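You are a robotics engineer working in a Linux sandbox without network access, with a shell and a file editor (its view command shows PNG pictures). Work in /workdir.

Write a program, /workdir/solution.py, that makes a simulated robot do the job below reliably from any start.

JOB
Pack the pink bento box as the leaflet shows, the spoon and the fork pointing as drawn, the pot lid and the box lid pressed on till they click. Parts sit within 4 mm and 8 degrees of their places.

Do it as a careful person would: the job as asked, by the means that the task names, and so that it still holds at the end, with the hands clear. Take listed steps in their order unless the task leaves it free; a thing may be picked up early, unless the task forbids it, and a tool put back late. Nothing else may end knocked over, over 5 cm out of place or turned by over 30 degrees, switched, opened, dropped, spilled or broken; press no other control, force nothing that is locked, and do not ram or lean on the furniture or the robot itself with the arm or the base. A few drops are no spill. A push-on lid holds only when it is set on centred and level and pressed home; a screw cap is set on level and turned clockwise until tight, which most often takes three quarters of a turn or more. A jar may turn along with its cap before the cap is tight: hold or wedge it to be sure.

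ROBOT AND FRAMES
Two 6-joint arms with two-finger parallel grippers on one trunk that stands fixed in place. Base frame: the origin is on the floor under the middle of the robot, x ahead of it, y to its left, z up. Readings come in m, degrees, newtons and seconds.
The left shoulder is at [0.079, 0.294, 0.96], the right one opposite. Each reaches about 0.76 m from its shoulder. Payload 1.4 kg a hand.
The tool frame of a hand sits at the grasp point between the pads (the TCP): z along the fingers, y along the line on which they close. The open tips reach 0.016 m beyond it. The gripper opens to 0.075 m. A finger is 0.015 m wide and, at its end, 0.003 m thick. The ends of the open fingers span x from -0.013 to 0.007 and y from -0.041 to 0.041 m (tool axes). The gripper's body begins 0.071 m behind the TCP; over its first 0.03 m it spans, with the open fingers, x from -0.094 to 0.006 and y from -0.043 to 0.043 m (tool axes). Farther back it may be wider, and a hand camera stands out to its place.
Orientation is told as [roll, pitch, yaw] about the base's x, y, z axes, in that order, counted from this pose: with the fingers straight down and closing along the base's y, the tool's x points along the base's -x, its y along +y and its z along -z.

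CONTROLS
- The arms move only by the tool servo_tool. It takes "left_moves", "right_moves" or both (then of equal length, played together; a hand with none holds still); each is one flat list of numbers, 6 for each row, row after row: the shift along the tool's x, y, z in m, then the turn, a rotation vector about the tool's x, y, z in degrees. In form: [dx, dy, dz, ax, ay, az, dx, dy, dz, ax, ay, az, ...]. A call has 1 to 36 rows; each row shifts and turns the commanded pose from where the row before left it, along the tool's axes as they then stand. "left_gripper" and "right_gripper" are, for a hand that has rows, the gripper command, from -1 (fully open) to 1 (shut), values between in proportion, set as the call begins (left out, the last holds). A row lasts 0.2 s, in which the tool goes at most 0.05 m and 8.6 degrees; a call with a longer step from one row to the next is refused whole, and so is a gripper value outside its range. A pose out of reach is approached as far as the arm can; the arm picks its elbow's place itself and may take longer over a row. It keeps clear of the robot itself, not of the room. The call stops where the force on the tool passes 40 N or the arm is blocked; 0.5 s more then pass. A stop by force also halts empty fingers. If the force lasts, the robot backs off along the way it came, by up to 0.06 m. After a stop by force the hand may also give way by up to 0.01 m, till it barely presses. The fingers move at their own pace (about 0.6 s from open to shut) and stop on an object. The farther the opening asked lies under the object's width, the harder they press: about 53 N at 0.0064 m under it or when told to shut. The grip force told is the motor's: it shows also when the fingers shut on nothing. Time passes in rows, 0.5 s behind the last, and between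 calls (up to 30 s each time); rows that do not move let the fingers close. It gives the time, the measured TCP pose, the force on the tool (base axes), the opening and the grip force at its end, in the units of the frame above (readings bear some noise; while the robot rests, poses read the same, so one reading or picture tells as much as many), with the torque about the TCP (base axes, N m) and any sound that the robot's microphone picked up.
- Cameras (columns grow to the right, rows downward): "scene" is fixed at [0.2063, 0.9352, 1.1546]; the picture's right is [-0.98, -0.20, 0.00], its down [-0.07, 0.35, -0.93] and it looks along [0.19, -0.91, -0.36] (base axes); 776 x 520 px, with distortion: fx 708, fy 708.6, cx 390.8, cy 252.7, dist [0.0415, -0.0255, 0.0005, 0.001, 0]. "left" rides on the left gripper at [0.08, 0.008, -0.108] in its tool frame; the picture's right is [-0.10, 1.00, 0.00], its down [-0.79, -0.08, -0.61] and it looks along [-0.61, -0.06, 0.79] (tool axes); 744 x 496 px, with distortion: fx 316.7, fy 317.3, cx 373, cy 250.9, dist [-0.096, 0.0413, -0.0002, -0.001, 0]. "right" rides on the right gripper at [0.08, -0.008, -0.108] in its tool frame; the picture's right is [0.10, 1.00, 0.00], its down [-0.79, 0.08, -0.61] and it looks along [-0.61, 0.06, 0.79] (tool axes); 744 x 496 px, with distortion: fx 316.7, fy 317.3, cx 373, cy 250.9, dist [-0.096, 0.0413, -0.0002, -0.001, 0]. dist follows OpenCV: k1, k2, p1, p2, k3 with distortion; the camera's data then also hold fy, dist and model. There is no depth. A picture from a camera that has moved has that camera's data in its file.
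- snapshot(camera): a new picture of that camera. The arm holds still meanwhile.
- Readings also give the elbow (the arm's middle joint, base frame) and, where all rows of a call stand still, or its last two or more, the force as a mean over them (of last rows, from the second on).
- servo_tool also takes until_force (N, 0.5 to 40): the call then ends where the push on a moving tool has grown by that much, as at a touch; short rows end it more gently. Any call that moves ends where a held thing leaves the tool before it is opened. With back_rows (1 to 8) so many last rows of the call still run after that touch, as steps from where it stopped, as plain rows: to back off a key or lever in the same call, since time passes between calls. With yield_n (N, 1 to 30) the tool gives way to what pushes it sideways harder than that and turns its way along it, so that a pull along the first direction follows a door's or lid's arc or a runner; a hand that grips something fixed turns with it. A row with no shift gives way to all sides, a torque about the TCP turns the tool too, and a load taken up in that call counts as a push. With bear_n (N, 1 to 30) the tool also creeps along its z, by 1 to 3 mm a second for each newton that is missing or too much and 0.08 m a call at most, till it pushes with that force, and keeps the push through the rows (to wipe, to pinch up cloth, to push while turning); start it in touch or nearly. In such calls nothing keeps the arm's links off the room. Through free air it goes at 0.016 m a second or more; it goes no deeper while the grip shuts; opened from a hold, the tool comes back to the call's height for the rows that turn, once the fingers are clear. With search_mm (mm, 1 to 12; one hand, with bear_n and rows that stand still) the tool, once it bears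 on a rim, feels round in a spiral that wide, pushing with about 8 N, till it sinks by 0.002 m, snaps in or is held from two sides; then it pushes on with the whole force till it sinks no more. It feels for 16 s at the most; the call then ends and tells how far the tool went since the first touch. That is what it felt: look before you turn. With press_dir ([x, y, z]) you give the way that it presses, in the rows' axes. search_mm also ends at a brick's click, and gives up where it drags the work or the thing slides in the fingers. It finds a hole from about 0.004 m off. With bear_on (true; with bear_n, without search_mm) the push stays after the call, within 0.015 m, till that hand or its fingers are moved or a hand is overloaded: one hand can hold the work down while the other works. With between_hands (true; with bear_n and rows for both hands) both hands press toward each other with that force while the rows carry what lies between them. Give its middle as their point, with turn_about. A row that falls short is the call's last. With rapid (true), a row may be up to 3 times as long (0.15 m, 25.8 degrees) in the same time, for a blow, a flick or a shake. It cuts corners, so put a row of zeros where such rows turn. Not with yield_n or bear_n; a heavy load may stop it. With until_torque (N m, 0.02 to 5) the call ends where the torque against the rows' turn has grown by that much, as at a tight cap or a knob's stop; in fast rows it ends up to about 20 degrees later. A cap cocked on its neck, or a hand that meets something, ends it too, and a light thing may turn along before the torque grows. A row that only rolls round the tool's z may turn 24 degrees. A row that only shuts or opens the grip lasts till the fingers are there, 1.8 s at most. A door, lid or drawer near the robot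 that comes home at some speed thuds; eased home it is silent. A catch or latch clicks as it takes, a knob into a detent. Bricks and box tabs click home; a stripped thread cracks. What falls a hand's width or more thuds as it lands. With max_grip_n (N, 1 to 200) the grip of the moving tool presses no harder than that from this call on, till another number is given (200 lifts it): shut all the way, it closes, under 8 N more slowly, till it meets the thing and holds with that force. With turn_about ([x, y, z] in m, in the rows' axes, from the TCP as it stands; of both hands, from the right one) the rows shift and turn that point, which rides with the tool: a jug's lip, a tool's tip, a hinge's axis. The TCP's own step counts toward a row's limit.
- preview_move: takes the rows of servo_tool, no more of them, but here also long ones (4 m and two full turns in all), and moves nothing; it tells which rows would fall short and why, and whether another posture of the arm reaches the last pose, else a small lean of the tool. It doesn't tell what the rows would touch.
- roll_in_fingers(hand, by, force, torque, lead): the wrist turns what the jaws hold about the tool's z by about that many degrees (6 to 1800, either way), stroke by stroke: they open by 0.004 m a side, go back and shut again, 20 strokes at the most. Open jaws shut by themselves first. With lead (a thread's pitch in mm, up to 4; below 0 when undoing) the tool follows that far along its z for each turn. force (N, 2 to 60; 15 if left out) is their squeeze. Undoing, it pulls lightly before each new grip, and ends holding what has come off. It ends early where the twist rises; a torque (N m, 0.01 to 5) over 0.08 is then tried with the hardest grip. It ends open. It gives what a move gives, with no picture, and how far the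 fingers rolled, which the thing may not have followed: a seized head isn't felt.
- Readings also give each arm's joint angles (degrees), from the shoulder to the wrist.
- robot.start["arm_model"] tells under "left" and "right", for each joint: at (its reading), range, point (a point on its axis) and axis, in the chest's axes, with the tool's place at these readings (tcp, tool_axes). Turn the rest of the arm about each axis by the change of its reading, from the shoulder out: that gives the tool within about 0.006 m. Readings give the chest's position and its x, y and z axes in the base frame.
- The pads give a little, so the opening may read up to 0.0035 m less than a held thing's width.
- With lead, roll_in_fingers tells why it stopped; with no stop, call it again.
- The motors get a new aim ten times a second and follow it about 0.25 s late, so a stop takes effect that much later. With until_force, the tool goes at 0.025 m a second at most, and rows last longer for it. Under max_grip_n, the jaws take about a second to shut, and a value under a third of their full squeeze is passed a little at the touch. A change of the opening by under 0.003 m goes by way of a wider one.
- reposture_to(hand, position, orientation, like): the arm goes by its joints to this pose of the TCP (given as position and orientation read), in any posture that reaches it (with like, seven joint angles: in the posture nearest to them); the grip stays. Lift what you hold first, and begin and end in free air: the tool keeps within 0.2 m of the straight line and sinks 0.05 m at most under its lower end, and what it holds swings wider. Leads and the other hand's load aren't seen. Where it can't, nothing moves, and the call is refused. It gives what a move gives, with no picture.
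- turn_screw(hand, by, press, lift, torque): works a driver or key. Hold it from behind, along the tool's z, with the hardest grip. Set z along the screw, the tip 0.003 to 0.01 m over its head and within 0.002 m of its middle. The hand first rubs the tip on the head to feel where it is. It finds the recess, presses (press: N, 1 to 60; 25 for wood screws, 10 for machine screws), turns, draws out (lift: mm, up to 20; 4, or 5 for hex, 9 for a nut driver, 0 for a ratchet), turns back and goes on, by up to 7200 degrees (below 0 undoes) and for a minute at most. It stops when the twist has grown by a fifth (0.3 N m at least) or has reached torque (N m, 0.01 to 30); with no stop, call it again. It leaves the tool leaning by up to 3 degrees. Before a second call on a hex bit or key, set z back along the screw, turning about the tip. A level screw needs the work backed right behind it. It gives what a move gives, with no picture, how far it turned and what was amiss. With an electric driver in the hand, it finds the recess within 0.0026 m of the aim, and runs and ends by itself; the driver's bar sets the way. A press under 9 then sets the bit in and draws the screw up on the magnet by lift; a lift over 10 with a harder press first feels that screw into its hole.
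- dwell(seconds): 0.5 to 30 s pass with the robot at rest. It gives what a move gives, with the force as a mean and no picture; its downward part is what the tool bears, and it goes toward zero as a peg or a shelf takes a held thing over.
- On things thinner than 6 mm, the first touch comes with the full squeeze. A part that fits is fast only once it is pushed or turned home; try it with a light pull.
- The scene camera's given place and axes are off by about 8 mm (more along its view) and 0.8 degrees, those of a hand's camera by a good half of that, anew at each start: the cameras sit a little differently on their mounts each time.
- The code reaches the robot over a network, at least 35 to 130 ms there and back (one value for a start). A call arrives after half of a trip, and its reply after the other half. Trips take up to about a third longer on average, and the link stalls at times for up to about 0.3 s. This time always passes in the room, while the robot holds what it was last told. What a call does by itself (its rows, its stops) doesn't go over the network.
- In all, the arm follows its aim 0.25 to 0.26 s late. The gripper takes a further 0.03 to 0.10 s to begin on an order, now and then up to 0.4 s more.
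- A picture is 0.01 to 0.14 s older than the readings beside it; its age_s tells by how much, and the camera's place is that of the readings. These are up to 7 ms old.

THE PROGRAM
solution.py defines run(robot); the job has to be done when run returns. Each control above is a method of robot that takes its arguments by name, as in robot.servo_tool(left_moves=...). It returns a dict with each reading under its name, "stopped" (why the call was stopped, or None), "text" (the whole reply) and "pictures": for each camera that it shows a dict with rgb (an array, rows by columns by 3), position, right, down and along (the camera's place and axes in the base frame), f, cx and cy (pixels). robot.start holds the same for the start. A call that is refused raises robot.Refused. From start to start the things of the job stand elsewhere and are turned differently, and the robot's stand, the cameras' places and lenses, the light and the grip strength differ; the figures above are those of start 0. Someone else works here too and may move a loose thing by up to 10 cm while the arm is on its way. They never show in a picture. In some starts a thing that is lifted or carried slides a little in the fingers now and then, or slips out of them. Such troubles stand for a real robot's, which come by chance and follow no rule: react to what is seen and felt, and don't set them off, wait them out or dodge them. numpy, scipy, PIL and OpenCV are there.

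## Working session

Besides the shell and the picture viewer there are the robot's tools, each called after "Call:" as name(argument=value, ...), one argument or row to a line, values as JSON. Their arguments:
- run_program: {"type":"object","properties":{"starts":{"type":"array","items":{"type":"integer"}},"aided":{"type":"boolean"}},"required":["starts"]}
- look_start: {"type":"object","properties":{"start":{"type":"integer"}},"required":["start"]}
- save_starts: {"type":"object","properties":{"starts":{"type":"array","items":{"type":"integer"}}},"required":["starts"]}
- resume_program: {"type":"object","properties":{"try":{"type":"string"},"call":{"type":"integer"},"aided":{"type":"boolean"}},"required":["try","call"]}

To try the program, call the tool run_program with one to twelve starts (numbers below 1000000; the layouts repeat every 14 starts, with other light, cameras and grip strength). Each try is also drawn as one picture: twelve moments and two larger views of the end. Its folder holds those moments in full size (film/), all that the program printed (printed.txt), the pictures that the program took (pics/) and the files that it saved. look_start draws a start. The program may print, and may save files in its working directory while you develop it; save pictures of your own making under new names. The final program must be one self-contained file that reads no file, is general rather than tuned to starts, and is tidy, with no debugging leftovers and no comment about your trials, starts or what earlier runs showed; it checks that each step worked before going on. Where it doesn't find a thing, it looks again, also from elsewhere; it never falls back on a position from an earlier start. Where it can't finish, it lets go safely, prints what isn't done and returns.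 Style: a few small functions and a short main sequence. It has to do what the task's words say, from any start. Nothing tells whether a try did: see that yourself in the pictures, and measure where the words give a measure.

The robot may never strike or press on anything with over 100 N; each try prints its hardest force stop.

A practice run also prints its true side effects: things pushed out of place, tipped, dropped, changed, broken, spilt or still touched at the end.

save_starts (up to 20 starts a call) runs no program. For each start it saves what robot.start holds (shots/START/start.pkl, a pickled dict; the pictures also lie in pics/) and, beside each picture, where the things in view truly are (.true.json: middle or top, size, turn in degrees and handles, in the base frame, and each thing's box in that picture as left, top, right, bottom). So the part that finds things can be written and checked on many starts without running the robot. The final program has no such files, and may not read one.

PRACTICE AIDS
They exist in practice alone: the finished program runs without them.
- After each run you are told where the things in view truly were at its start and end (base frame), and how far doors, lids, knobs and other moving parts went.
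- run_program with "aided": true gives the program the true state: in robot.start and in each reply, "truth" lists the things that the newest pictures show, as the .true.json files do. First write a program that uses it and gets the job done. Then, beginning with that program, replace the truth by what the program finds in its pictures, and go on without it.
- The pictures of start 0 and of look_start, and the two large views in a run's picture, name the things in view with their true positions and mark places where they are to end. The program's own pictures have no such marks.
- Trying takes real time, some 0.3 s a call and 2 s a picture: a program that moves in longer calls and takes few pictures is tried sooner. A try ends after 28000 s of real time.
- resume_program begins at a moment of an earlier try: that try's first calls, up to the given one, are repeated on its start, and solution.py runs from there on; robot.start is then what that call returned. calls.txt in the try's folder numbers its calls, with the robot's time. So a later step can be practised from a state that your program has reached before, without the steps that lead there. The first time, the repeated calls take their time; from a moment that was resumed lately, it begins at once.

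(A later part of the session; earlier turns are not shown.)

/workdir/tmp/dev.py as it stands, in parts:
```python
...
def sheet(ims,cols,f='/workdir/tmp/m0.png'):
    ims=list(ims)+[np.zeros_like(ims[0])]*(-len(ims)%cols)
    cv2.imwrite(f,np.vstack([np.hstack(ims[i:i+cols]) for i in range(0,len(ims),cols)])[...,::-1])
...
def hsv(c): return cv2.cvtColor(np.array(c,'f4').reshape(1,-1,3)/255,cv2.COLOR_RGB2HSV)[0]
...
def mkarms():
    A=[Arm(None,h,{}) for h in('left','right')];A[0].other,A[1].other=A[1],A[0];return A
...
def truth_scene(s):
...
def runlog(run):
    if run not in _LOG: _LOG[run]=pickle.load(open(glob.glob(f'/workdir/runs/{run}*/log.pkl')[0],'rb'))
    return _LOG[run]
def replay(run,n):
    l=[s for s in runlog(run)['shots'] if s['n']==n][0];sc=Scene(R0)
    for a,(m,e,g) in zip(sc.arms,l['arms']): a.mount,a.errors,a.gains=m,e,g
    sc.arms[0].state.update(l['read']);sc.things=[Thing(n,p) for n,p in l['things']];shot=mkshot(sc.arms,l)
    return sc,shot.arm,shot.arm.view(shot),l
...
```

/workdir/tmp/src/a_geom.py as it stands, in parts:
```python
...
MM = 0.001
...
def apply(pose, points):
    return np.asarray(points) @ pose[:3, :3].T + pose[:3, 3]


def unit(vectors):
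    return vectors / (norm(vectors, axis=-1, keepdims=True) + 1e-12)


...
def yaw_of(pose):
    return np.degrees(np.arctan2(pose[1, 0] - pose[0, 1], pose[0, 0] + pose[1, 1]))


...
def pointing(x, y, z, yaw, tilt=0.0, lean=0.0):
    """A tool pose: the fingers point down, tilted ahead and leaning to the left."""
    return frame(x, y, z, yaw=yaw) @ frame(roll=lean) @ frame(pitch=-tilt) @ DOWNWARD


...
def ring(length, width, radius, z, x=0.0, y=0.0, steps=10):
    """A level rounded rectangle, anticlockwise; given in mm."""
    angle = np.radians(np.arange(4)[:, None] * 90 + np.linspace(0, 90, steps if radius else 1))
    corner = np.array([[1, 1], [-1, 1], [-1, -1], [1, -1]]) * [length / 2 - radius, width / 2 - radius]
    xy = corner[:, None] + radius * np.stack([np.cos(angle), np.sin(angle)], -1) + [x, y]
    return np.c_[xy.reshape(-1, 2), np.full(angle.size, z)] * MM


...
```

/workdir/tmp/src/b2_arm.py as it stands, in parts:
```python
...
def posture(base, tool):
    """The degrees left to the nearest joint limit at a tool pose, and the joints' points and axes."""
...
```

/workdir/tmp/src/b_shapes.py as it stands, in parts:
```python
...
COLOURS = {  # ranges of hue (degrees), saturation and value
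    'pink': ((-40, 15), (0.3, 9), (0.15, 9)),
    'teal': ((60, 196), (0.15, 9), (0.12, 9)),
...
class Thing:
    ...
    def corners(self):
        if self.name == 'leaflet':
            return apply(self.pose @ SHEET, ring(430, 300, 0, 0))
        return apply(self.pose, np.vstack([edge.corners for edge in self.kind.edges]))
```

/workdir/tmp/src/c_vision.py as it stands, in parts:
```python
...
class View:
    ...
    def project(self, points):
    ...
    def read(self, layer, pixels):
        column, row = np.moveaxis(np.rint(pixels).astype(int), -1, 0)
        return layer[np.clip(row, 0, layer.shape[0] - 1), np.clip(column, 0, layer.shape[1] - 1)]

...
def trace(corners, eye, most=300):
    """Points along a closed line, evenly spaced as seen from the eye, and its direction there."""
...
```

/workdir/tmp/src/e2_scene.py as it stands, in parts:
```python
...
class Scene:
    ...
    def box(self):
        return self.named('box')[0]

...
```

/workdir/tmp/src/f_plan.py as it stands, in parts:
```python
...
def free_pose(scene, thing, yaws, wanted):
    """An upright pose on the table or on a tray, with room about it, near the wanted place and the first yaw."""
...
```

```bash
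cd /workdir/tmp; cat src/g_skills.py; cat harness.py x3.py x2.py build.py
```

```text
# ---------------------------------------------------------------- picking up

STILL = np.zeros(6)


def settle(arm, goal, across=1 * MM, height=1.5 * MM, lever=0.02):
    """Repeats a move through free air till the soft joints have brought the tool there."""
    for _ in range(6):
        miss = (arm.pose - goal)[:3, 3]
        if norm(miss[:2]) < across and abs(miss[2]) < height and norm(step_of(inv(goal) @ arm.pose)[3:]) * lever < across:
            break
        arm.follow(goal)


def refit(scene, view, thing, covariance, guess=None):
    guess = thing.pose if guess is None else guess
    return fit(view, thing.kind.edges, guess, covariance, 12, [scene.solids(guess[:3, 3], 0.15, thing)])


def spot(scene, view, thing):
    """Finds a loose thing where it was last seen, or round about."""
    guesses = [thing.pose, thing.pose @ frame(yaw=180)] if thing.kind.period == 360 else [thing.pose]
    best = max((refit(scene, view, thing, doubt(8, 2, 0.7, 6), guess) for guess in guesses), key=quality)
    if best.score < 0.7 or best.seen < 0.3:
        twins = [other.pose[:3, 3] for other in scene.named(thing.name) if other is not thing]
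        for guess in islice(candidates(view, thing.kind, thing.pose[:3, 3], 0.14), 3 + len(twins)):
            if all(norm(guess[:3, 3] - twin) > 0.02 for twin in twins):
                best = max(best, refit(scene, view, thing, doubt(8, 2, 0.7, 6), guess), key=quality)
    return best


def like(pose, earlier, period):
    """Of the poses in which a thing looks the same, the one turned least from the earlier one."""
    turn = wrap(yaw_of(earlier) - yaw_of(pose))
    return pose @ frame(yaw=period * round(turn / period) if period else turn)


def pick(scene, thing, way):
    """Grips the thing and lifts it; gives its pose in the tool's frame."""
    arm, hold = way.arm, HOLDS[thing.name]
    grasp = way.turn @ way.grasp
    arm.travel(raised(thing.pose @ grasp, HOVER), opening=way.opening)
    found = spot(scene, arm.view(), thing)
    if found.score < 0.55 or found.seen < 0.25:
        raise Trouble(f'the {thing.name} is not in sight')
    before, thing.pose = thing.pose, like(found.pose, thing.pose, thing.kind.period)
    if norm(step_of(inv(before) @ thing.pose) / [0.02, 0.02, 1, 1, 1, 0.3]) > 1:
        raise Trouble(f'the {thing.name} lies elsewhere')
    arm.follow(raised(thing.pose @ grasp, 0.03), raised(thing.pose @ grasp, 0.004))
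    found = refit(scene, arm.view(), thing, doubt(3, 1.5, 0.5, 2))
    if found.score > 0.55:
        thing.pose = like(found.pose, thing.pose, thing.kind.period)
    settle(arm, thing.pose @ grasp, 1.5 * MM)
    held = inv(arm.pose) @ thing.pose @ way.turn
    arm.send([STILL] * 2, 0, max_grip_n=hold.force)
    arm.follow(raised(arm.pose, HOVER), stride=0.015)
    return held


def press(arm, force, rows=8, **options):
    """Goes straight down till the tool bears on something with this force."""
    arm.send([STILL] * rows, bear_n=force, press_dir=(-arm.pose[2, :3]).tolist(), **options)


def view_from_above(arm, point):
    arm.travel(arm.drawn_in(pointing(*point[:2], TABLE + 0.135, np.degrees(np.arctan2(*(point - arm.base)[1::-1])), 5)),
               opening=OPEN)
    return arm.view()


# ---------------------------------------------------------------- setting down

RIM = 0.058


class Carry:
    """A thing in a hand on its way to a place, which is given in the frame of the box or else of the base."""

    def __init__(self, scene, thing, way, held, place, box=None):
        self.scene, self.thing, self.way, self.held, self.box = scene, thing, way, held, box
        self.arm, self.place = way.arm, place @ way.turn
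        self.lever = thing.kind.size[0] / 2 * MM

    @property
    def goal(self):
        return self.box.pose @ self.place if self.box else self.place

    def tool(self, x=0, y=0, z=0, **angles):
        """The tool's pose with the thing off its place by so many mm and degrees, in the axes of the box."""
        axes = self.box.pose.copy() if self.box else np.eye(4)
        axes[:3, 3] = self.goal[:3, 3]
        return axes @ frame(x * MM, y * MM, z * MM, **angles) @ inv(axes) @ self.goal @ inv(self.held)

    @property
    def height(self):
        return (inv(self.goal) @ self.arm.pose @ self.held)[2, 3] / MM

    def go(self, across=None, **offset):
        self.arm.follow(self.tool(**offset), stride=0.012)
        if across:
            settle(self.arm, self.tool(**offset), across * MM, lever=self.lever)

    def look(self, box_doubt=5):
        """Measures how the thing sits in the hand, and where the box is."""
        view, thing = self.arm.view(), self.thing
        thing.pose = self.arm.pose @ self.held
        found = refit(self.scene, view, thing, doubt(3, 3, 3, 3 if thing.kind.period else 0.01))
        thing.pose, self.held = found.pose, inv(self.arm.pose) @ found.pose
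        if self.box and box_doubt:
            self.box.pose = refit(self.scene, view, self.box, doubt(box_doubt, 2, 0.7, box_doubt / 2)).pose

    def arrive(self, **offset):
        height = (RIM - self.place[2, 3]) / MM + 12 if self.box else 30
        self.arm.travel(self.tool(z=height, **offset))
        self.look()

    def release(self):
        self.arm.send([STILL] * 2, self.way.opening)
        self.arm.follow(raised(self.arm.pose, HOVER))
        self.thing.pose = self.goal


def lay(carry, drop=2):
    carry.arrive()
    carry.go(1, z=drop + 12)
    carry.go(1, z=drop)
    carry.release()


def slot_long(carry):
    carry.arrive(yaw=17)
    carry.go(1, z=59, yaw=17)
    carry.go(1.5, z=42, yaw=17)
    carry.go(z=42)
    carry.look(2)
    carry.go(0.7, z=40)
    carry.go(z=0)
    press(carry.arm, 6)
    carry.release()


def slot_short(carry):
    carry.arrive(x=-5)
    carry.go(1.5, x=-5, z=42)
    carry.go(z=42, x=0.5)
    carry.look(2)
    carry.go(0.7, z=40)
    carry.go(z=0)
    press(carry.arm, 6)
    carry.release()


def cap_pot(carry):
    carry.arrive()
    carry.go(0.7, z=10)
    press(carry.arm, 4)
    press(carry.arm, 15)
    carry.release()


def nest_deck(carry):
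    carry.arm.travel(carry.tool(z=40))
    carry.look(0)
    carry.go(0.7, z=23)
    carry.go(z=0)
    press(carry.arm, 4)
    carry.release()


def lay_cutlery(carry):
    carry.arrive()
    carry.go(0.7, z=9)
    carry.go(z=0)
    press(carry.arm, 3)
    carry.release()


def close_box(carry):
    carry.arm.travel(carry.tool(z=30))
    carry.look(0)
    carry.go(0.7, z=12)
    press(carry.arm, 4)
    press(carry.arm, 25)
    carry.release()


Step = namedtuple('Step', 'name x y z yaw set_down')
STEPS = [
    Step('long divider', 0, 0, 3, 90, slot_long),
    Step('short divider', 43.3, 0, 3, 0, slot_short),
    *[Step('roll', x, y, 3, 0, lay) for x, y in product((-22.4, -63.4), (27.4, -27.4))],
    Step('pot', 43.3, 28.3, 3, 0, lay),
    Step('cup', 43.3, -28.3, 3, 0, lay),
    Step('pot lid', 43.3, 28.3, 18, 0, cap_pot),
    Step('tomato', 43.3, -28.3, 9, 0, lay),
    Step('deck', 0, 0, 39, 0, nest_deck),
    Step('fork', 0, -30, 42, 0, lay_cutlery),
    Step('spoon', 0, 30, 42, 0, lay_cutlery),
    Step('lid', 0, 0, 49, 0, close_box),
]


def place_of(step):
    return frame(step.x * MM, step.y * MM, step.z * MM, yaw=step.yaw)
import pickle, time, os
np.set_printoptions(suppress=True,linewidth=200,precision=1,legacy='1.25')
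NAME={'pink bento box':'box','long white divider':'long divider','short teal divider':'short divider','rice roll':'roll','white sauce pot':'pot','yellow fluted cup':'cup','green pot lid':'pot lid','cherry tomato':'tomato','cream cutlery deck':'deck','orange baby fork':'fork','blue baby spoon':'spoon','teal bento lid':'lid','blue tray':'blue tray','yellow tray':'yellow tray','bento box leaflet':'leaflet'}
def tpose(t): return frame(*t['centre'][:2],t['foot_top_z'][0],yaw=t['yaw'])
def e6(M): return step_of(M)*np.r_[[1e3]*3,[57.3]*3]
def p6(M): return np.r_[M[:3,3]*1e3,angles_of(M)]
class Spy:
    Refused=Exception
    def __init__(s,robot): s.r=robot;s.start=robot.start;s.n=0;s.calls=[];s.shots=[];s.truth=None;s.scene=None;s.Refused=robot.Refused
    def __getattr__(s,name):
        def call(**k):
            r=getattr(s.r,name)(**k);s.n+=1
            if name!='snapshot': s.last=s.n
            s.calls.append((s.n,name,k,{a:b for a,b in r.items() if a!='pictures'}))
            if name=='snapshot':
                s.truth=r.get('truth');s.shots.append(dict(n=s.n,cam=k['camera'],pic=r['pictures'][k['camera']],truth=s.truth,**dump(s.scene)))
            return r
        return call
def dump(sc): return dict(read={k:v for k,v in sc.arms[0].state.items() if k not in('pictures','truth')},arms=[(a.mount,a.errors,a.gains) for a in sc.arms],trail=[a.trail.copy() for a in sc.arms],things=[(t.name,t.pose.copy()) for t in sc.things])
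def restore(sc,d):
    for a,(m,e,g) in zip(sc.arms,d['arms']): a.mount,a.errors,a.gains=m,e,g
    sc.things=[Thing(n,p) for n,p in d['things']]
    for a,t in zip(sc.arms,d.get('trail',[])): a.trail=t
def finish(spy): pickle.dump(dict(calls=spy.calls,shots=spy.shots,end=dump(spy.scene)),open('log.pkl','wb'))
def compare(sc,T):
    out=[]
    for th in sc.things:
        c=[t for t in T if NAME.get(t['name'])==th.name]
        if not c: out.append(f'{th.name} ?');continue
        t=min(c,key=lambda t:norm(th.pose[:2,3]-t['centre'][:2]));e=e6(inv(tpose(t))@th.pose)
        out.append(f"{th.name} {norm(e[:2]):.0f}"+(f"/z{e[2]:.0f}" if abs(e[2])>1 else '')+(f"/{wrap(e[5],360 if th.name=='box' else th.kind.period):.0f}" if th.kind.period else ''))
    print(len(out),', '.join(out))
import glob
def tr(name,near=None):
    c=[t for t in SPY.truth or [] if NAME.get(t['name'])==name]
    if not c: return None
    return min(c,key=lambda t:norm(np.array(t['centre'][:2])-(near[:2,3] if near is not None else 0)))
def rel(name,near=None):
    t,b=tr(name,near),tr('box')
    if not t or not b: return '?'
    M=inv(tpose(b))@tpose(t);return f"{M[:3,3]*1e3} yaw {yaw_of(M):.0f} tilt {t['tilt']}"
def terr(th):
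    t=tr(th.name,th.pose)
    if not t: return '?'
    return f"{e6(inv(like(tpose(t),th.pose,th.kind.period))@th.pose)} tilt {t['tilt']}"
def cp(tag,**extra):
    d=dump(SPY.scene);d['extra']=extra;d['n']=SPY.last;pickle.dump(d,open(f'cp_{SPY.last}.pkl','wb'));print(f'== {tag} call {SPY.last} t={d["read"]["time"]:.0f}')
def begin(robot):
    global SPY
    cv2.setNumThreads(1)
    SPY=Spy(robot);sc=SPY.scene=Scene(SPY)
    if robot.start['time']>0:
        for f in sorted(glob.glob('/workdir/runs/*/cp_*.pkl'),reverse=True)[:3000]:
            d=pickle.load(open(f,'rb'))
            if abs(d['read']['time']-robot.start['time'])<3 and all(norm(np.array(d['read'][k])-robot.start[k])<.002 for k in('left_position','right_position')):
                restore(sc,d);SPY.n=SPY.last=d['n'];print('resumed',f,d['read']['time'],robot.start['time']);return sc,d['extra']
        raise SystemExit('no checkpoint')
    return sc,None
_refit=refit
def refit(scene,view,thing,covariance,guess=None):
    f=_refit(scene,view,thing,covariance,guess);g=thing.pose if guess is None else guess
    print(f"   [{SPY.n}] fit {thing.name} {f.score:.2f}/{f.seen:.2f} moved {e6(inv(g)@f.pose)} true {terr(Thing(thing.name,f.pose))}")
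    SPY.shots[-1].setdefault('fits',[]).append((thing.name,g,tuple(f),dump(scene)['things']));return f
def st(a,goal=None):
    print(f"   [{SPY.n}]",(a.pose-goal)[:3,3]*1e3 if goal is not None else p6(a.pose),e6(inv(goal)@a.pose)[3:] if goal is not None else '',np.array(a.reading('contact_force')),f"w {a.opening*1e3:.1f} f {a.reading('gripper_force')}",a.state['stopped'] or '',*[l for l in a.state['text'].split('\n') if not l.startswith(("left joints","right joints",'time','left_','right_','chest')) and l.strip()])
def off(c): return e6(inv(c.box.pose if c.box else np.eye(4))@c.arm.pose@c.held@inv(c.place)@frame(*c.place[:3,3])@frame())-np.r_[c.place[:3,3]*1e3,0,0,0]
def note(a): return ' '.join([a.state['stopped'] or '']+[l for l in a.state['text'].split('\n') if not l.startswith(('time','left','right','chest')) and l.strip()])
def sc_(c,tag): a=c.arm;print(f"   [{SPY.n}] {tag} off {off(c)} F {np.array(a.reading('contact_force'))} w {a.opening*1e3:.1f}/{a.reading('gripper_force'):.0f}",note(a))
_go,_look,_press,_release=Carry.go,Carry.look,press,Carry.release
CUR=[None]
def go(c,across=None,**o): CUR[0]=c;_go(c,across,**o);sc_(c,f'go {o}')
def look(c,*a): CUR[0]=c;_look(c,*a);sc_(c,'look true '+rel(c.thing.name,c.thing.pose))
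def press(arm,force,*a,**k): _press(arm,force,*a,**k);sc_(CUR[0],f'press {force}')
def release(c):
    c.arm.shoot();sc_(c,'before release true '+rel(c.thing.name,c.goal));_release(c);sc_(c,'lifted')
Carry.go,Carry.look,Carry.release=go,look,release
FIRST,LAST=0,10
def run(robot):
    sc,ex=begin(robot)
    try:
        box=sc.box;i0=ex.get('i',0)
        for i,step in list(enumerate(STEPS))[i0:LAST]:
            place=place_of(step);cp(f'step {i} {step.name}',i=i)
            th=min([t for t in sc.named(step.name) if norm(t.pose[:2,3]-box.pose[:2,3])>.08],key=lambda t:norm(t.pose[:2,3]-box.pose[:2,3]))
            for k in range(3):
                m,stop=plan(sc,th,box.pose@place);a=m.pick.arm;print('  plan',a.name,round(m.cost,1),angles_of(box.pose@place@m.place.turn@m.place.grasp),stop is not None)
                if a.other.pose[2,3]<.95: a.other.park()
                if step.name in('deck','lid'): box.pose=refit(sc,view_from_above(a,box.pose[:3,3]),box,doubt(5,2,.7,3)).pose
                try: held=pick(sc,th,m.pick);st(a)
                except Trouble as e: print(e);continue
                if stop is None: step.set_down(Carry(sc,th,m.place,held,place,box));break
                lay(Carry(sc,th,m.place,held,stop))
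            v=view_from_above(a,box.pose[:3,3]);box.pose=refit(sc,v,box,doubt(5,2,.7,3)).pose
            f=refit(sc,v,th,doubt(2,2,1,2),box.pose@place);th.pose=box.pose@place;print('  END',step.name,rel(th.name,th.pose),'seen',e6(inv(th.pose)@f.pose))
        cp('end',i=LAST)
    finally: finish(SPY)
def run(robot):
    cv2.setNumThreads(1)
    spy=Spy(robot);sc=spy.scene=Scene(spy);t0=time.process_time()
    shots=sc.tour(SURVEY)
    for a in sc.arms: calibrate_camera(a,[x for x in shots if x.arm is a])
    for _ in range(2): calibrate_arms(sc.arms,shots)
    views=sc.take_stock(shots);sc.orient_box(views);compare(sc,[t for s in spy.shots for t in s['truth']]);print(spy.n,round(time.process_time()-t0))
    finish(spy)
import sys,glob
src=''.join(open(f).read() for f in sorted(glob.glob('/workdir/tmp/src/[a-h]*_*.py')))
if len(sys.argv)>1:
    src+='\n\n'+open('/workdir/tmp/harness.py').read()+''.join(open('/workdir/tmp/'+f).read() for f in sys.argv[1:])
compile(src,'solution.py','exec');open('/workdir/solution.py','w').write(src);print(len(src.splitlines()),'lines')
```

```bash
cd /workdir/tmp; cat dev.py; cat t5.py t6.py; cat x4.py
```

```text
import sys,pickle,glob,time
sys.path.insert(0,'/workdir/tmp')
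for f in sorted(glob.glob('/workdir/tmp/src/[a-g]*_*.py')): exec(compile(open(f).read(),f,'exec'))
cv2.setNumThreads(1)
np.set_printoptions(suppress=True,linewidth=180,precision=2,legacy='1.25')
def tool_of(read,h): return frame(*read[h+'_position'],*read[h+'_orientation'])@DOWNWARD
def crop(v,pose,edges,size=300,label='',others=(),pad=1.15):
    u=v.project(apply(pose,np.vstack([e.corners for e in edges]))).clip([0,0],[744,496]);c=(u.min(0)+u.max(0))/2;w=max((u.max(0)-u.min(0)).max()*pad+16,50);sc=size/w
    im=cv2.warpAffine(np.clip(v.rgb,0,255).astype('u1'),np.array([[sc,0,size/2-c[0]*sc],[0,sc,size/2-c[1]*sc]]),(size,size),flags=cv2.INTER_CUBIC)
    for e in edges:
        P=edge_marks(v,pose,e,2,others)[0]
        for u in (v.project(apply(pose,P))-c)*sc+size/2: cv2.circle(im,(int(u[0]*8),int(u[1]*8)),6,(0,255,0) if e.colour not in('green','teal') else (255,0,255),-1,cv2.LINE_AA,3)
    im=np.ascontiguousarray(im[::-1,::-1]);cv2.putText(im,label,(3,14),0,.45,(0,0,0),3);cv2.putText(im,label,(3,14),0,.45,(255,255,255),1);return im
def sheet(ims,cols,f='/workdir/tmp/m0.png'):
    ims=list(ims)+[np.zeros_like(ims[0])]*(-len(ims)%cols)
    cv2.imwrite(f,np.vstack([np.hstack(ims[i:i+cols]) for i in range(0,len(ims),cols)])[...,::-1])
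def tpose(t): return frame(*t['centre'][:2],t['foot_top_z'][0],yaw=t['yaw'])
def e6(M): return step_of(M)*np.r_[[1e3]*3,[57.3]*3]
def hsv(c): return cv2.cvtColor(np.array(c,'f4').reshape(1,-1,3)/255,cv2.COLOR_RGB2HSV)[0]
_LOG={}
def load(s,run='010'):
    if (s,run) not in _LOG: _LOG[s,run]=pickle.load(open(f'/workdir/runs/{run}_start{s}/log.pkl','rb'))
    return _LOG[s,run]
def mkarms():
    A=[Arm(None,h,{}) for h in('left','right')];A[0].other,A[1].other=A[1],A[0];return A
def mkshot(A,l): 
    return Shot([a for a in A if a.name==l['cam']][0],l['pic'],{a:(tool_of(l['read'],a.name),l['read'][a.name+'_gripper_width']) for a in A})
NAME={'pink bento box':'box','long white divider':'long divider','short teal divider':'short divider','rice roll':'roll','white sauce pot':'pot','yellow fluted cup':'cup','green pot lid':'pot lid','cherry tomato':'tomato','cream cutlery deck':'deck','orange baby fork':'fork','blue baby spoon':'spoon','teal bento lid':'lid','blue tray':'blue tray','yellow tray':'yellow tray','bento box leaflet':'leaflet'}
def calarms(s):
    A=mkarms()
    for a,(m,e,g) in zip(A,pickle.load(open(f'/workdir/tmp/arms{s}.pkl','rb'))): a.mount,a.errors,a.gains=m,e,g
    return A
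def rectify(v,M,xs,ys,sc=5):
    U,V=np.meshgrid(np.arange(*xs,1/sc),np.arange(ys[1],ys[0],-1/sc));uv=v.project(apply(M,np.stack([U,V,0*U],-1)*MM)).astype('f4')
    im=cv2.remap(np.clip(v.rgb,0,255).astype('u1'),uv,None,cv2.INTER_CUBIC)
    for x in range(xs[0]//10*10,xs[1],10):
        for y in range(ys[0]//10*10,ys[1],10): cv2.circle(im,(int((x-xs[0])*sc),int((ys[1]-y)*sc)),1 if x and y else 2,(255,0,0),-1)
    return im
class R0: start={}
def truth_scene(s):
    import json
    sc=Scene(R0);T={}
    for f in glob.glob(f'/workdir/shots/{s}/pics/*.true.json')+glob.glob(f'/workdir/shots/{s}/*.true.json'):
        d=json.load(open(f))
        for t in (d if isinstance(d,list) else d.get('things',d)): T[NAME[t['name']],tuple(t['centre'])]=t
    sc.things=[Thing(k[0],tpose(t)) for k,t in sorted(T.items())]
    sh=sc.named('short divider')[0].pose
    if not sc.named('blue tray'): sc.things.append(Thing('blue tray',frame(sh[0,3]-.115,sh[1,3]+.068,TABLE,yaw=90)))
    if not sc.named('yellow tray'): sc.things.append(Thing('yellow tray',frame(sh[0,3]-.115,sh[1,3]-.462,TABLE,yaw=90)))
    return sc
def runlog(run):
    if run not in _LOG: _LOG[run]=pickle.load(open(glob.glob(f'/workdir/runs/{run}*/log.pkl')[0],'rb'))
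    return _LOG[run]
def replay(run,n):
    l=[s for s in runlog(run)['shots'] if s['n']==n][0];sc=Scene(R0)
    for a,(m,e,g) in zip(sc.arms,l['arms']): a.mount,a.errors,a.gains=m,e,g
    sc.arms[0].state.update(l['read']);sc.things=[Thing(n,p) for n,p in l['things']];shot=mkshot(sc.arms,l)
    return sc,shot.arm,shot.arm.view(shot),l
def overlay(v,items,scale=1):
    im=cv2.resize(np.clip(v.rgb,0,255).astype('u1'),None,fx=scale,fy=scale,interpolation=cv2.INTER_CUBIC)
    for pose,edges,others in items:
        for e in edges:
            for u in (v.project(apply(pose,edge_marks(v,pose,e,2,others)[0]))+.5)*scale-.5: cv2.circle(im,(int(u[0]*8),int(u[1]*8)),5,(0,255,0) if e.colour not in('green','teal') else (255,0,255),-1,cv2.LINE_AA,3)
    return np.ascontiguousarray(im[::-1,::-1])
def showfits(run,ns,cols=2,scale=1,box=None):
    ims=[]
    for n in ns:
        sc,a,v,l=replay(run,n);items=[]
        for name,g,f,things in l.get('fits',[])[:2]:
            oth=[np.concatenate([FAR_AWAY]+[Thing(m,p).solids() for m,p in things if not(m==name and norm(p[:3,3]-g[:3,3])<.02)])];items.append((f[0],KINDS[name].edges,oth))
        im=overlay(v,items,scale)
        if box: im=np.ascontiguousarray(im[int(box[1]*scale):int(box[3]*scale),int(box[0]*scale):int(box[2]*scale)])
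        cv2.putText(im,f"{n} "+' '.join(f'{x[0]} {x[2][1]:.2f}' for x in l.get('fits',[])[:2]),(5,20),0,.6,(255,255,255),2);ims.append(im)
    sheet(ims,cols)
from dev import *
L=runlog('015')
def others(things,name,g): return [np.concatenate([FAR_AWAY]+[Thing(m,p).solids() for m,p in things if not(m==name and norm(p[:3,3]-g[:3,3])<.02) and norm(p[:2,3]-g[:2,3])<.25])]
for l in L['shots']:
    for name,g,f,things in l.get('fits',[]):
        if name!='box': continue
        sc,a,v,_=replay('015',l['n']);oth=others(things,name,g);E=KINDS['box'].edges;t0=time.time()
        r=[]
        for cov in(doubt(5,2,.7,3),doubt(6,4,1.5,3)):
            f1=fit(v,E,g,cov,24,oth);f2=fit(v,E,f1.pose,cov,12,oth)
            f3=max([fit(v,E,f2.pose@frame(x,y,z),cov,6,oth) for x,y,z in np.r_[np.eye(3),-np.eye(3)]*.003]+[f2],key=lambda f:f.score)
            r+=[f1,f2,f3]
        t=[t for t in l['truth'] if NAME[t['name']]=='box'][0];e=e6(inv(tpose(t))@r[-1].pose)
        print(l['n'],a.name[0],f'{f[1]:.2f} |',*[f'{x.score:.2f}' for x in r],e.round(1),e6(inv(r[2].pose)@r[-1].pose)[:3].round(1))
from dev import *
ims=[]
for n in (82,168):
    sc,a,v,l=replay('015',n);name,g,f,things=[x for x in l['fits'] if x[0]=='box'][0]
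    c=v.project(apply(f[0],ring(176,116,0,58)));print(c.round(0).tolist(),v.focal,v.centre,v.dist)
    lo=np.maximum(np.vstack([c,v.project(apply(f[0],ring(176,116,0,0)))]).min(0)-8,0).astype(int)
    im=overlay(v,[(f[0],KINDS['box'].edges,[FAR_AWAY])],3)[::-1,::-1];im=im[lo[1]*3:lo[1]*3+900,lo[0]*3:lo[0]*3+1000][::-1,::-1];ims.append(cv2.copyMakeBorder(np.ascontiguousarray(im),0,900-im.shape[0],0,1000-im.shape[1],0))
sheet(ims,2)
def run(robot):
    sc,ex=begin(robot);rng=np.random.default_rng(0)
    try:
        for a,G in((sc.arms[0],pointing(.48,0,.84,-90,20)),(sc.arms[0],pointing(.43,0,.84,0,35)),(sc.arms[1],pointing(.46,-.03,.84,0,12))):
            out=unit((G[:3,3]-a.base)*[1,1,0]);R=np.array([out,np.cross(UP,out),UP])
            for gain in(.2,.6):
                GAIN[0]=gain;E=[]
                for k in range(3):
                    a.travel(pointing(.4,.15*a.side,.88,0,20),opening=0);a.travel(raised(G,.07));g=frame(*rng.uniform(-.004,.004,2))@G;e=[]
                    for h in(60,45,30,18,10,5,2,0,6,14,40):
                        a.follow(raised(g,h*MM));e.append(R@(a.pose-raised(g,h*MM))[:3,3]*1e3)
                    E.append(e)
                E=np.array(E);print(a.name,gain)
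                for e in E: print('  rad',*[f'{v:4.1f}' for v in e[:,0]],'| z',*[f'{v:2.0f}' for v in e[:,2]],'| tan',f'{abs(e[:,1]).max():.1f} {e[1:,1].std():.1f}')
            a.park()
    finally: finish(SPY)
```

View /workdir/tmp/m0.png

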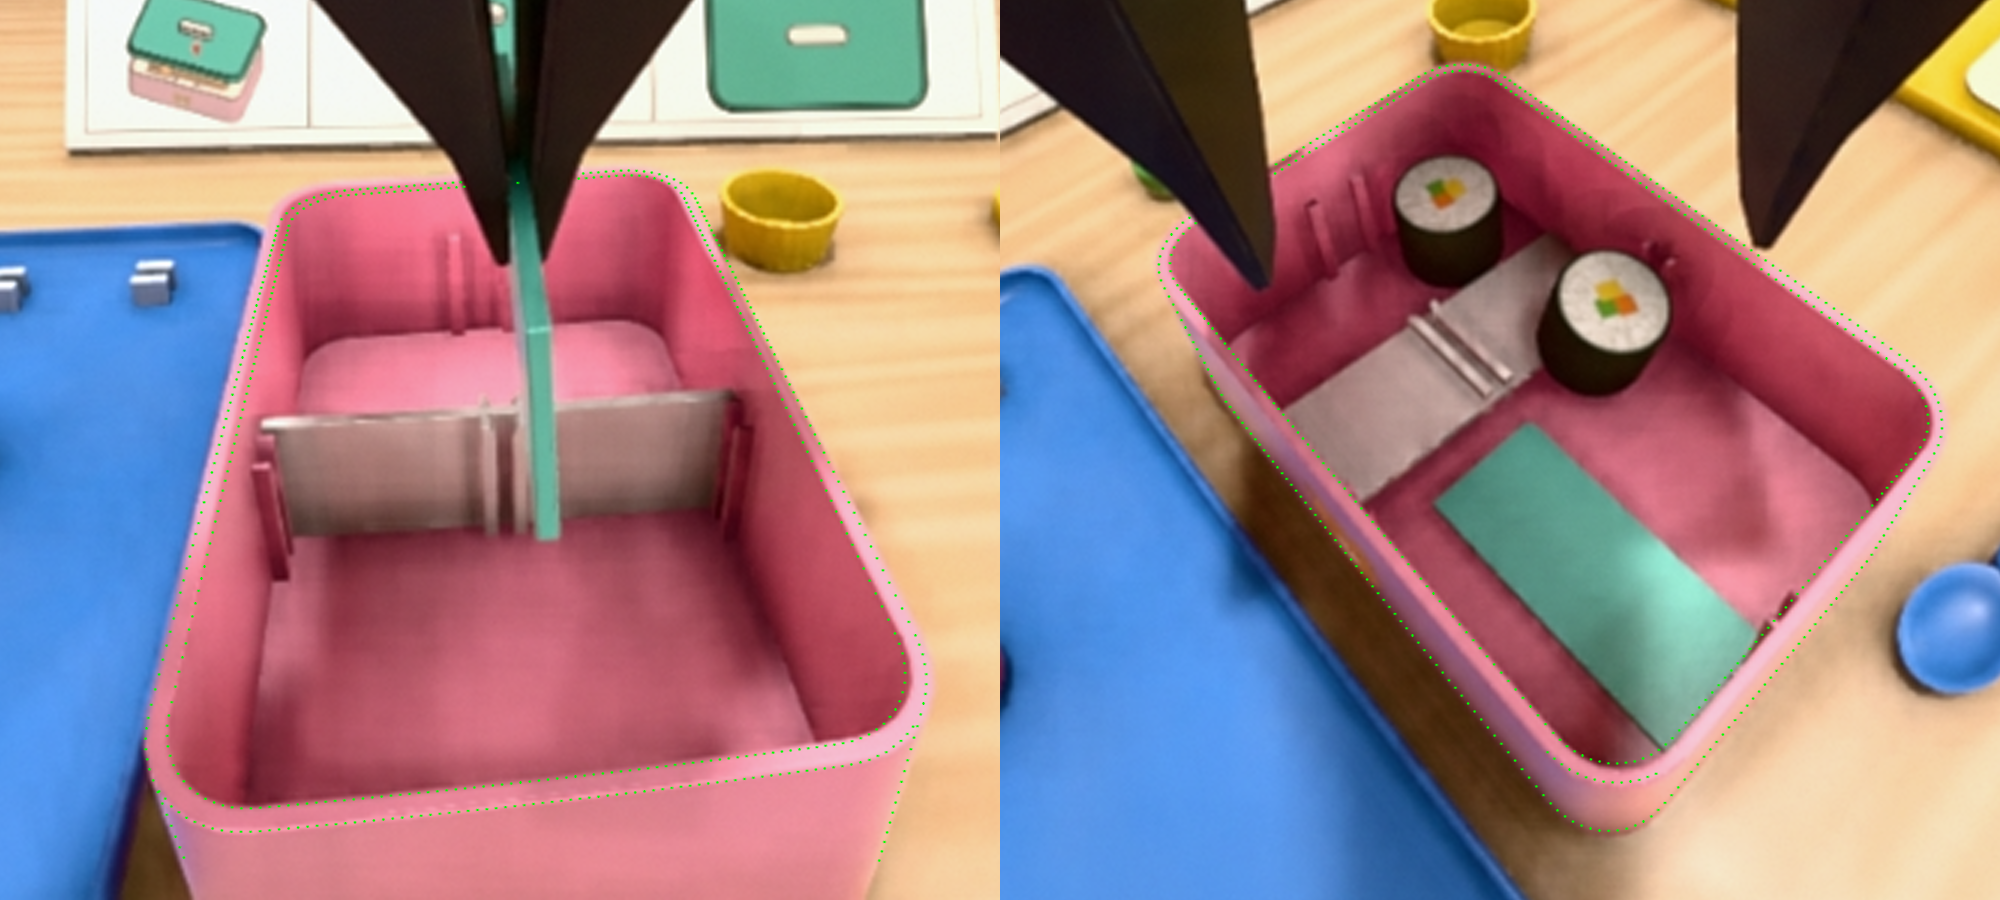

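```bash
cd /workdir/tmp; export OMP_NUM_THREADS=1 OPENBLAS_NUM_THREADS=1; cat > t7.py <<'E'
from dev import *
L=runlog('015')
for n in (82,168):
    sc,a,v,l=replay('015',n);name,g,f,things=[x for x in l['fits'] if x[0]=='box'][0]
    P=trace(ring(173,113,16.5,58),np.array([0,0,.2]),32)[0][::1]
    out=unit(P*[1,1,0]);
    for p,o in list(zip(P,out))[::3]:
        c=[v.read(v.rgb,v.project(apply(f[0],p+o*d*MM))) for d in(-3,0,1.5,3,5)]
        print(n,(p[:2]*1e3).round(0),' | '.join('%4.0f %.2f %.2f'%((h+60)%360-60,s,w) for h,s,w in hsv(c)))
E
python t7.py
```

```text
82 [84. 48.]   -9 0.65 0.62 |  -18 0.25 0.97 |  -17 0.24 0.97 |    8 0.31 0.97 |   30 0.41 0.95
82 [36. 56.]   -7 0.56 0.72 |  -13 0.36 0.97 |   -2 0.31 0.96 |   21 0.40 0.93 |   29 0.43 0.95
82 [-14.  56.]  -11 0.61 0.83 |   -5 0.41 0.83 |   16 0.36 0.94 |   35 0.37 0.97 |   34 0.40 0.97
82 [-64.  56.]  -16 0.27 0.97 |    1 0.21 0.97 |   27 0.26 0.97 |   34 0.31 0.97 |   39 0.33 0.97
82 [-87.  20.]   28 0.58 0.12 |   28 0.58 0.12 |   25 0.56 0.13 |   23 0.55 0.14 |   26 0.57 0.14
82 [-87. -31.]  -11 0.51 0.96 |  -11 0.50 0.94 |  -13 0.42 0.94 |  -13 0.42 0.94 |  -12 0.29 0.97
82 [-53. -56.]  -11 0.56 0.89 |  -11 0.53 0.93 |  -16 0.35 0.97 |  -19 0.29 0.97 |  -27 0.26 0.95
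82 [ -3. -56.]  -11 0.49 0.97 |  -12 0.41 0.95 |  -19 0.27 0.97 |  -47 0.21 0.89 |  215 0.66 0.82
82 [ 48. -56.]  -10 0.49 0.90 |  -11 0.43 0.93 |  -16 0.40 0.88 |  229 0.42 0.79 |  213 0.70 0.82
82 [ 87. -37.]  -10 0.65 0.53 |  -11 0.43 0.88 |  -11 0.38 0.97 |   -6 0.40 0.86 |   -6 0.39 0.86
82 [87. 14.]   -8 0.51 0.68 |  -11 0.43 0.87 |  -10 0.39 0.96 |   -8 0.42 0.87 |   -7 0.41 0.87
168 [84. 48.]   -9 0.68 0.60 |  -15 0.31 0.97 |  -16 0.24 0.97 |   28 0.31 0.97 |   37 0.31 0.97
168 [36. 56.]   -8 0.59 0.75 |  -12 0.25 0.97 |    7 0.25 0.96 |   32 0.36 0.97 |   35 0.37 0.97
168 [-14.  56.]   -9 0.60 0.75 |   -7 0.42 0.90 |    6 0.38 0.90 |   27 0.36 0.97 |   34 0.39 0.97
168 [-64.  56.]   -9 0.60 0.66 |   -7 0.45 0.78 |    0 0.40 0.77 |   12 0.41 0.80 |   22 0.44 0.82
168 [-87.  20.]  -10 0.51 0.78 |   -0 0.43 0.77 |   19 0.38 0.93 |   33 0.37 0.97 |   35 0.39 0.96
168 [-87. -31.]   20 0.48 0.17 |  -52 0.31 0.11 |  -53 0.34 0.11 |  -37 0.35 0.12 |  -59 0.35 0.09
168 [-53. -56.]  -11 0.62 0.56 |  -12 0.38 0.96 |  -19 0.35 0.88 |  -27 0.30 0.72 |    2 0.24 0.80
168 [ -3. -56.]    6 0.23 0.63 |  -12 0.43 0.82 |  -19 0.43 0.72 |  -33 0.38 0.57 |  -20 0.42 0.52
168 [ 48. -56.]  -10 0.52 0.67 |  -11 0.41 0.92 |  -16 0.41 0.80 |  -32 0.38 0.57 |  -27 0.39 0.55
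168 [ 87. -37.]  158 0.23 0.69 |  -11 0.24 0.91 |  -17 0.20 0.97 |    7 0.27 0.96 |   19 0.36 0.93
168 [87. 14.]   -9 0.45 0.75 |  -15 0.29 0.97 |  -17 0.23 0.97 |   -7 0.25 0.96 |   17 0.33 0.91
```

```bash
cd /workdir/tmp; export OMP_NUM_THREADS=1 OPENBLAS_NUM_THREADS=1; sed -i "s/'pink': ((-40, 15), (0.3, 9), (0.15, 9)),/'pink': ((-45, 12), (0.14, 9), (0.15, 9)),/" src/b_shapes.py; python t5.py
```

```text
54 l 0.86 | 0.90 0.90 0.90 0.90 0.90 0.90 [-0.  -0.3  2.5  0.8 -0.  -0.5] [ 0.  0. -0.]
59 l 0.74 | 0.85 0.85 0.85 0.85 0.85 0.85 [-1.6 -1.9  3.1  0.6 -0.3  0.3] [ 0.  0. -0.]
73 l 0.45 | 0.83 0.82 0.83 0.83 0.82 0.83 [ 0.4  0.1  2.2  0.7  0.1 -0.2] [-0.  0. -0.]
82 l 0.54 | 0.88 0.88 0.89 0.89 0.89 0.89 [-1.   0.5  2.4  0.4 -0.  -0.3] [-0. -0.  0.]
85 l 0.74 | 0.81 0.81 0.81 0.81 0.81 0.81 [-1.6  1.5  3.2  0.5  0.7 -0.5] [-0.  0. -0.]
96 l 0.66 | 0.88 0.87 0.87 0.87 0.87 0.87 [-0.5 -1.3  1.6  0.9  0.1 -0.1] [-0.  0. -0.]
106 r 0.85 | 0.89 0.89 0.89 0.89 0.89 0.89 [-1.   0.6  3.8 -1.1 -0.2 -0.2] [0. 0. 0.]
123 r 0.94 | 0.95 0.95 0.96 0.95 0.95 0.96 [ 0.8  1.3  3.8 -0.5 -0.3 -0.3] [-0. -0. -0.]
133 l 0.67 | 0.91 0.91 0.91 0.91 0.91 0.91 [ 0.7  0.6  2.4  0.5 -0.5 -0.9] [-0. -0.  0.]
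143 l 0.70 | 0.89 0.89 0.89 0.89 0.89 0.89 [ 0.6  1.   1.7  0.9  0.  -0.5] [-0.  0. -0.]
152 l 0.95 | 0.95 0.95 0.95 0.95 0.95 0.95 [-2.7 -1.4  2.5  0.2  0.4 -0.3] [ 0.  0. -0.]
168 l 0.63 | 0.88 0.88 0.88 0.89 0.88 0.89 [ 0.2  0.4  1.8  1.  -0.1 -0.5] [-0.   0.  -0.1]
178 l 0.82 | 0.93 0.93 0.94 0.93 0.93 0.94 [-2.1 -2.4  2.4  0.3  0.3 -0.6] [-0.1 -0.  -0. ]
197 l 0.70 | 0.83 0.83 0.83 0.83 0.83 0.83 [ 0.7  0.5  1.9  1.  -0.1 -0.5] [0. 0. 0.]
211 l 0.90 | 0.97 0.97 0.97 0.97 0.97 0.97 [-1.1  0.2  1.9  0.5 -0.1 -0.5] [ 0. -0.  0.]
226 l 0.43 | 0.90 0.90 0.90 0.90 0.90 0.90 [-1.8 -1.8  1.9  0.8 -0.1  0.3] [-0. -0.  0.]
235 r 0.84 | 0.95 0.96 0.96 0.96 0.96 0.96 [ 0.   2.4  3.9  0.1 -0.1 -0.2] [-0.  -0.1 -0.1]
250 l 0.91 | 0.96 0.96 0.96 0.96 0.96 0.96 [-1.4  1.6  2.3  0.3 -0.1 -0.4] [-0.  0. -0.]
260 l 0.79 | 0.94 0.94 0.94 0.94 0.94 0.94 [-1.1 -0.7  2.4  1.  -0.1 -0.4] [-0.  0. -0.]
269 l 0.76 | 0.88 0.88 0.88 0.88 0.88 0.88 [ 0.1  1.7  2.3  0.6 -0.5 -0.9] [ 0.  0. -0.]
284 l 0.70 | 0.94 0.94 0.95 0.94 0.94 0.95 [-0.1 -0.3  2.3  0.8 -0.2  0.5] [ 0. -0.  0.]
```

```bash
cd /workdir/tmp; grep -n "'pink'" src/b_shapes.py | head -2; cat t2.py; ls /workdir/runs | tail -5
```

```text
7:    'pink': ((-45, 12), (0.14, 9), (0.15, 9)),
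44:    'box': Kind((176, 116, 58), 18, 180, ['pink'], [
from dev import *
PL=[('long divider',frame(z=.003,yaw=90)),('short divider',frame(.0433,0,.003))]+[('roll',frame(x*MM,y*MM,.005)) for x in(-22.4,-63.4) for y in(27.4,-27.4)]+[('pot',frame(.0433,.0283,.004)),('cup',frame(.0433,-.0283,.004)),('pot lid',frame(.0433,.0283,.018)),('tomato',frame(.0433,-.0283,.012)),('deck',frame(z=.039)),('fork',frame(0,-.03,.042)),('spoon',frame(0,.03,.042)),('lid',frame(z=.05))]
def d(sc,th,pose,w):
    if w.turn is None: return 'none'
    tool=pose@w.turn@w.grasp;hand=apply(tool,hand_points(w.opening))
    return f"{w.cost:4.1f} {angles_of(tool).round().astype(int)} tw{yaw_of(w.turn) if th.kind.period else 0:.0f} sl{w.arm.slack(tool):.0f} rm{gap(sc.solids(pose[:3,3],.2,th),hand).min()*1e3:.0f}"
for s in map(int,sys.argv[1:]):
    sc=truth_scene(s);t0=T0=time.time();box=sc.box
    P=free_pose(sc,box,[180,165,195,150,210],(.43,0));print('layout',s,'box to',P[:2,3],round(yaw_of(P)),round(time.time()-t0))
    done=[]
    for name,pl in [('box',None)]+PL:
        th=[t for t in sc.named(name) if t not in done][0];goal=P if pl is None else box.pose@pl
        for k in range(3):
            t0=time.time();m,stop=plan(sc,th,goal);g=goal if stop is None else stop
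            if m.cost>4.5 or stop is not None or k: print(f"  {name} {m.pick.arm.name[0]} | {d(sc,th,th.pose,m.pick)} | {d(sc,th,g,m.place)} | {'' if stop is None else (stop[:2,3],round(yaw_of(stop)))} {time.time()-t0:.0f}s",flush=True)
            th.pose=g
            if stop is None: break
        done.append(th)
    print('  total',round(time.time()-T0))
013_start14
014_start14
015_start14
016_start14
017_start14
```

```bash
cd /workdir/tmp; export OMP_NUM_THREADS=1 OPENBLAS_NUM_THREADS=1; cat /workdir/runs/017_start14/printed.txt | cut -c1-170 | head -30; cat > t8.py <<'E'
from dev import *
A=mkarms()
for a,G in((A[0],pointing(.48,0,.84,-90,20)),(A[0],pointing(.43,0,.84,0,35)),(A[1],pointing(.46,-.03,.84,0,12))):
    P=posture(a.base,G);u,w=unit(P.points[2]-P.points[1]),unit(P.points[3]-P.points[2]);print(P.slack,np.degrees(np.arccos(u@w)))
a=A[0]
for x in(.36,.42,.48,.54):
  for yaw in(0,-45,-90):
    r=[]
    for tilt in(10,20,30,40):
        G=pointing(x,0,.79,yaw,tilt);P=posture(a.base,G);u,w=unit(P.points[2]-P.points[1]),unit(P.points[3]-P.points[2]);r.append(f'{np.degrees(np.arccos(u@w)):3.0f}/{P.slack:3.0f}')
    print(x,yaw,*r)
E
python t8.py
```

```text
resumed /workdir/runs/015_start14/cp_44.pkl 96.2 96.2
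left 0.2
  rad  0.4  0.9 -0.8  1.6  0.4 -0.6 -0.9  0.6 -2.7  1.1 -0.3 | z -7  2 -2  6  1 -0  2 -1 -4  3  2 | tan 1.0 0.6
  rad  1.5 -1.5  0.6 -0.9  0.5  2.1  0.6 -1.3 -4.1  2.2 -1.6 | z -6  3  2 -2  2  2  2 -3 -4  4 -5 | tan 1.5 0.9
  rad  0.2  0.6  2.6  1.0  1.8 -3.1  1.8 -1.5 -4.2 -0.3 -0.6 | z -2  2  6  4  2 -5 -1 -4 -5 -1  1 | tan 2.0 0.8
left 0.6
  rad  3.1 -1.6 -0.3  0.1  1.4  1.3  0.7  1.3 -0.7 -4.6  0.8 | z  2 -4 -0 -1  2  2  1  3 -3 -5  1 | tan 0.9 0.5
  rad  1.4  2.0 -2.2  0.7  0.1 -0.1  1.8 -0.1 -3.7  1.1 -0.1 | z -3  1 -2  5  2  2  4 -1 -4  4 -4 | tan 1.6 0.6
  rad  5.3 -5.4  3.2 -3.2 -0.3  1.7  1.5  0.3 -0.6  1.4 -2.1 | z  5 -13  9 -9 -2  1 -0  2  1  3 -7 | tan 2.2 0.4
left 0.2
  rad  0.1  1.8 -0.0 -0.6  1.5 -0.9 -0.1 -0.6 -1.4  1.4  0.1 | z -3  1  0  0  1  0 -1 -1 -3  3 -1 | tan 1.0 0.6
  rad  1.0 -0.1 -0.5 -0.2  0.4  0.3  0.2 -0.0 -2.5 -0.2  0.6 | z -2  2  0  1  0 -0 -0  1 -5  0  2 | tan 0.6 0.3
  rad  1.0  0.2 -1.0 -0.6  0.9  0.2  0.6  0.4 -3.3  0.9 -0.1 | z  0  1 -0  1 -1  1  0 -1 -5  1  2 | tan 1.2 0.6
left 0.6
  rad -0.8 -0.6  1.0  0.2  0.8 -0.2 -1.4  0.5 -1.8 -0.0  0.9 | z  0 -0  1 -1  0 -1 -1  1 -3  0  1 | tan 1.7 0.6
  rad  0.6  0.1  0.7  0.2 -0.1 -1.5 -0.5  0.0 -2.5 -0.2  0.2 | z  0  0  0 -1 -0 -2  0  1 -4  0  0 | tan 1.0 0.5
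  rad -0.1  0.1 -0.6  0.1  0.2 -0.6  0.3 -0.5 -1.2 -0.4 -1.2 | z  1 -1  3 -0 -1 -1  0  1 -2 -1 -0 | tan 2.1 0.7
right 0.2
  rad -1.7 -1.4 -0.2  0.1  1.1  0.5  0.0 -1.0 -0.7 -0.7  0.2 | z -3 -4  0  1  1  2 -0 -2 -1 -2  1 | tan 1.4 0.9
  rad -1.1  0.3 -0.1 -1.6  0.7  1.5  0.6 -1.0 -0.1 -0.3 -0.9 | z -5 -1 -0 -2  3  1  1 -2  2 -3 -3 | tan 1.5 0.7
  rad -1.5 -0.7  2.2  2.3 -2.9 -2.6  0.6  1.5 -1.4 -0.1  0.1 | z -5 -4  2  4 -2 -1 -0  1 -4  0  0 | tan 1.1 0.5
right 0.6
  rad -0.6  0.0  0.3 -2.4 -0.1  2.6  0.7  0.6 -2.3 -1.3  0.7 | z  2  2  1 -3  1  3 -1 -1 -2 -2  1 | tan 1.0 0.4
  rad -0.2 -0.3  0.5  1.1 -0.5 -0.3 -0.4  1.7 -2.5  1.1 -2.2 | z -3 -0  2  1 -1  0  2  2 -3  2 -6 | tan 0.6 0.3
  rad  0.1 -0.6  0.3 -0.3  1.4 -2.5  0.2  0.6 -1.2 -0.0 -0.4 | z  1  2  3 -1  2 -4  1 -1 -1  1 -2 | tan 1.2 0.5
21.81876275806119 37.81876275872785
61.5144827118029 80.71916744359382
28.313161927890775 47.021169229467716
0.36 0  74/ 44  84/ 56  94/ 63 102/ 54
0.36 -45  74/ 47  88/ 64 101/ 57 113/ 45
0.36 -90  74/ 44  84/ 56  94/ 63 102/ 54
0.42 0  56/ 37  70/ 51  81/ 64  91/ 57
0.42 -45  56/ 39  73/ 57  88/ 70 100/ 58
0.42 -90  56/ 35  68/ 47  77/ 58  86/ 52
0.48 0  26/ 10  50/ 34  65/ 49  78/ 60
0.48 -45  26/ 10  53/ 37  71/ 55  85/ 69
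0.48 -90  27/ 11  44/ 28  56/ 40  66/ 50
0.54 0   0/-16   1/-15  43/ 27  60/ 44
0.54 -45   0/-16  16/  0  49/ 33  67/ 51
0.54 -90   0/-16   0/-16  20/  4  37/ 21
```

```bash
cd /workdir/tmp; export OMP_NUM_THREADS=1 OPENBLAS_NUM_THREADS=1; cat >> dev.py <<'E'
COL={'box':(240,130,160),'lid':(60,180,160),'deck':(230,220,170),'blue tray':(60,110,220),'yellow tray':(230,200,40),'leaflet':(255,255,255),'roll':(20,20,20),'pot':(250,250,250),'cup':(255,230,0),'pot lid':(40,160,40),'tomato':(230,20,20),'fork':(255,130,0),'spoon':(40,170,255),'long divider':(255,255,255),'short divider':(0,150,130)}
def topdown(sc,extra=(),label='',k=380):
    im=np.full((int(.85*k),int(1.3*k),3),130,'u1');px=lambda P:np.c_[(.65-P[:,1])*k,(.95-P[:,0])*k]
    for x in np.arange(.2,.9,.1): cv2.line(im,*px(np.array([[x,-.7],[x,.7]])).astype(int).tolist(),(115,115,115))
    for t in sorted(sc.things,key=lambda t:-t.kind.size[0]):
        cv2.fillConvexPoly(im,cv2.convexHull((px(t.corners())*16).astype('i4')),COL[t.name],cv2.LINE_AA,4)
    for n,p in extra: cv2.polylines(im,[cv2.convexHull((px(Thing(n,p).corners())*16).astype('i4'))],True,(255,0,0),1,cv2.LINE_AA,4)
    cv2.putText(im,label,(4,16),0,.6,(0,0,0),2);return im
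E
cat > t9.py <<'E'
from dev import *
ims=[]
for s in range(14):
    sc=truth_scene(s);P=free_pose(sc,sc.box,[180,165,195,150,210],(.40,0));ims.append(topdown(sc,[('box',P)],f'{s} {yaw_of(sc.box.pose):.0f}'))
sheet(ims,4)
E
python t9.py
```

```text
(no output)
```

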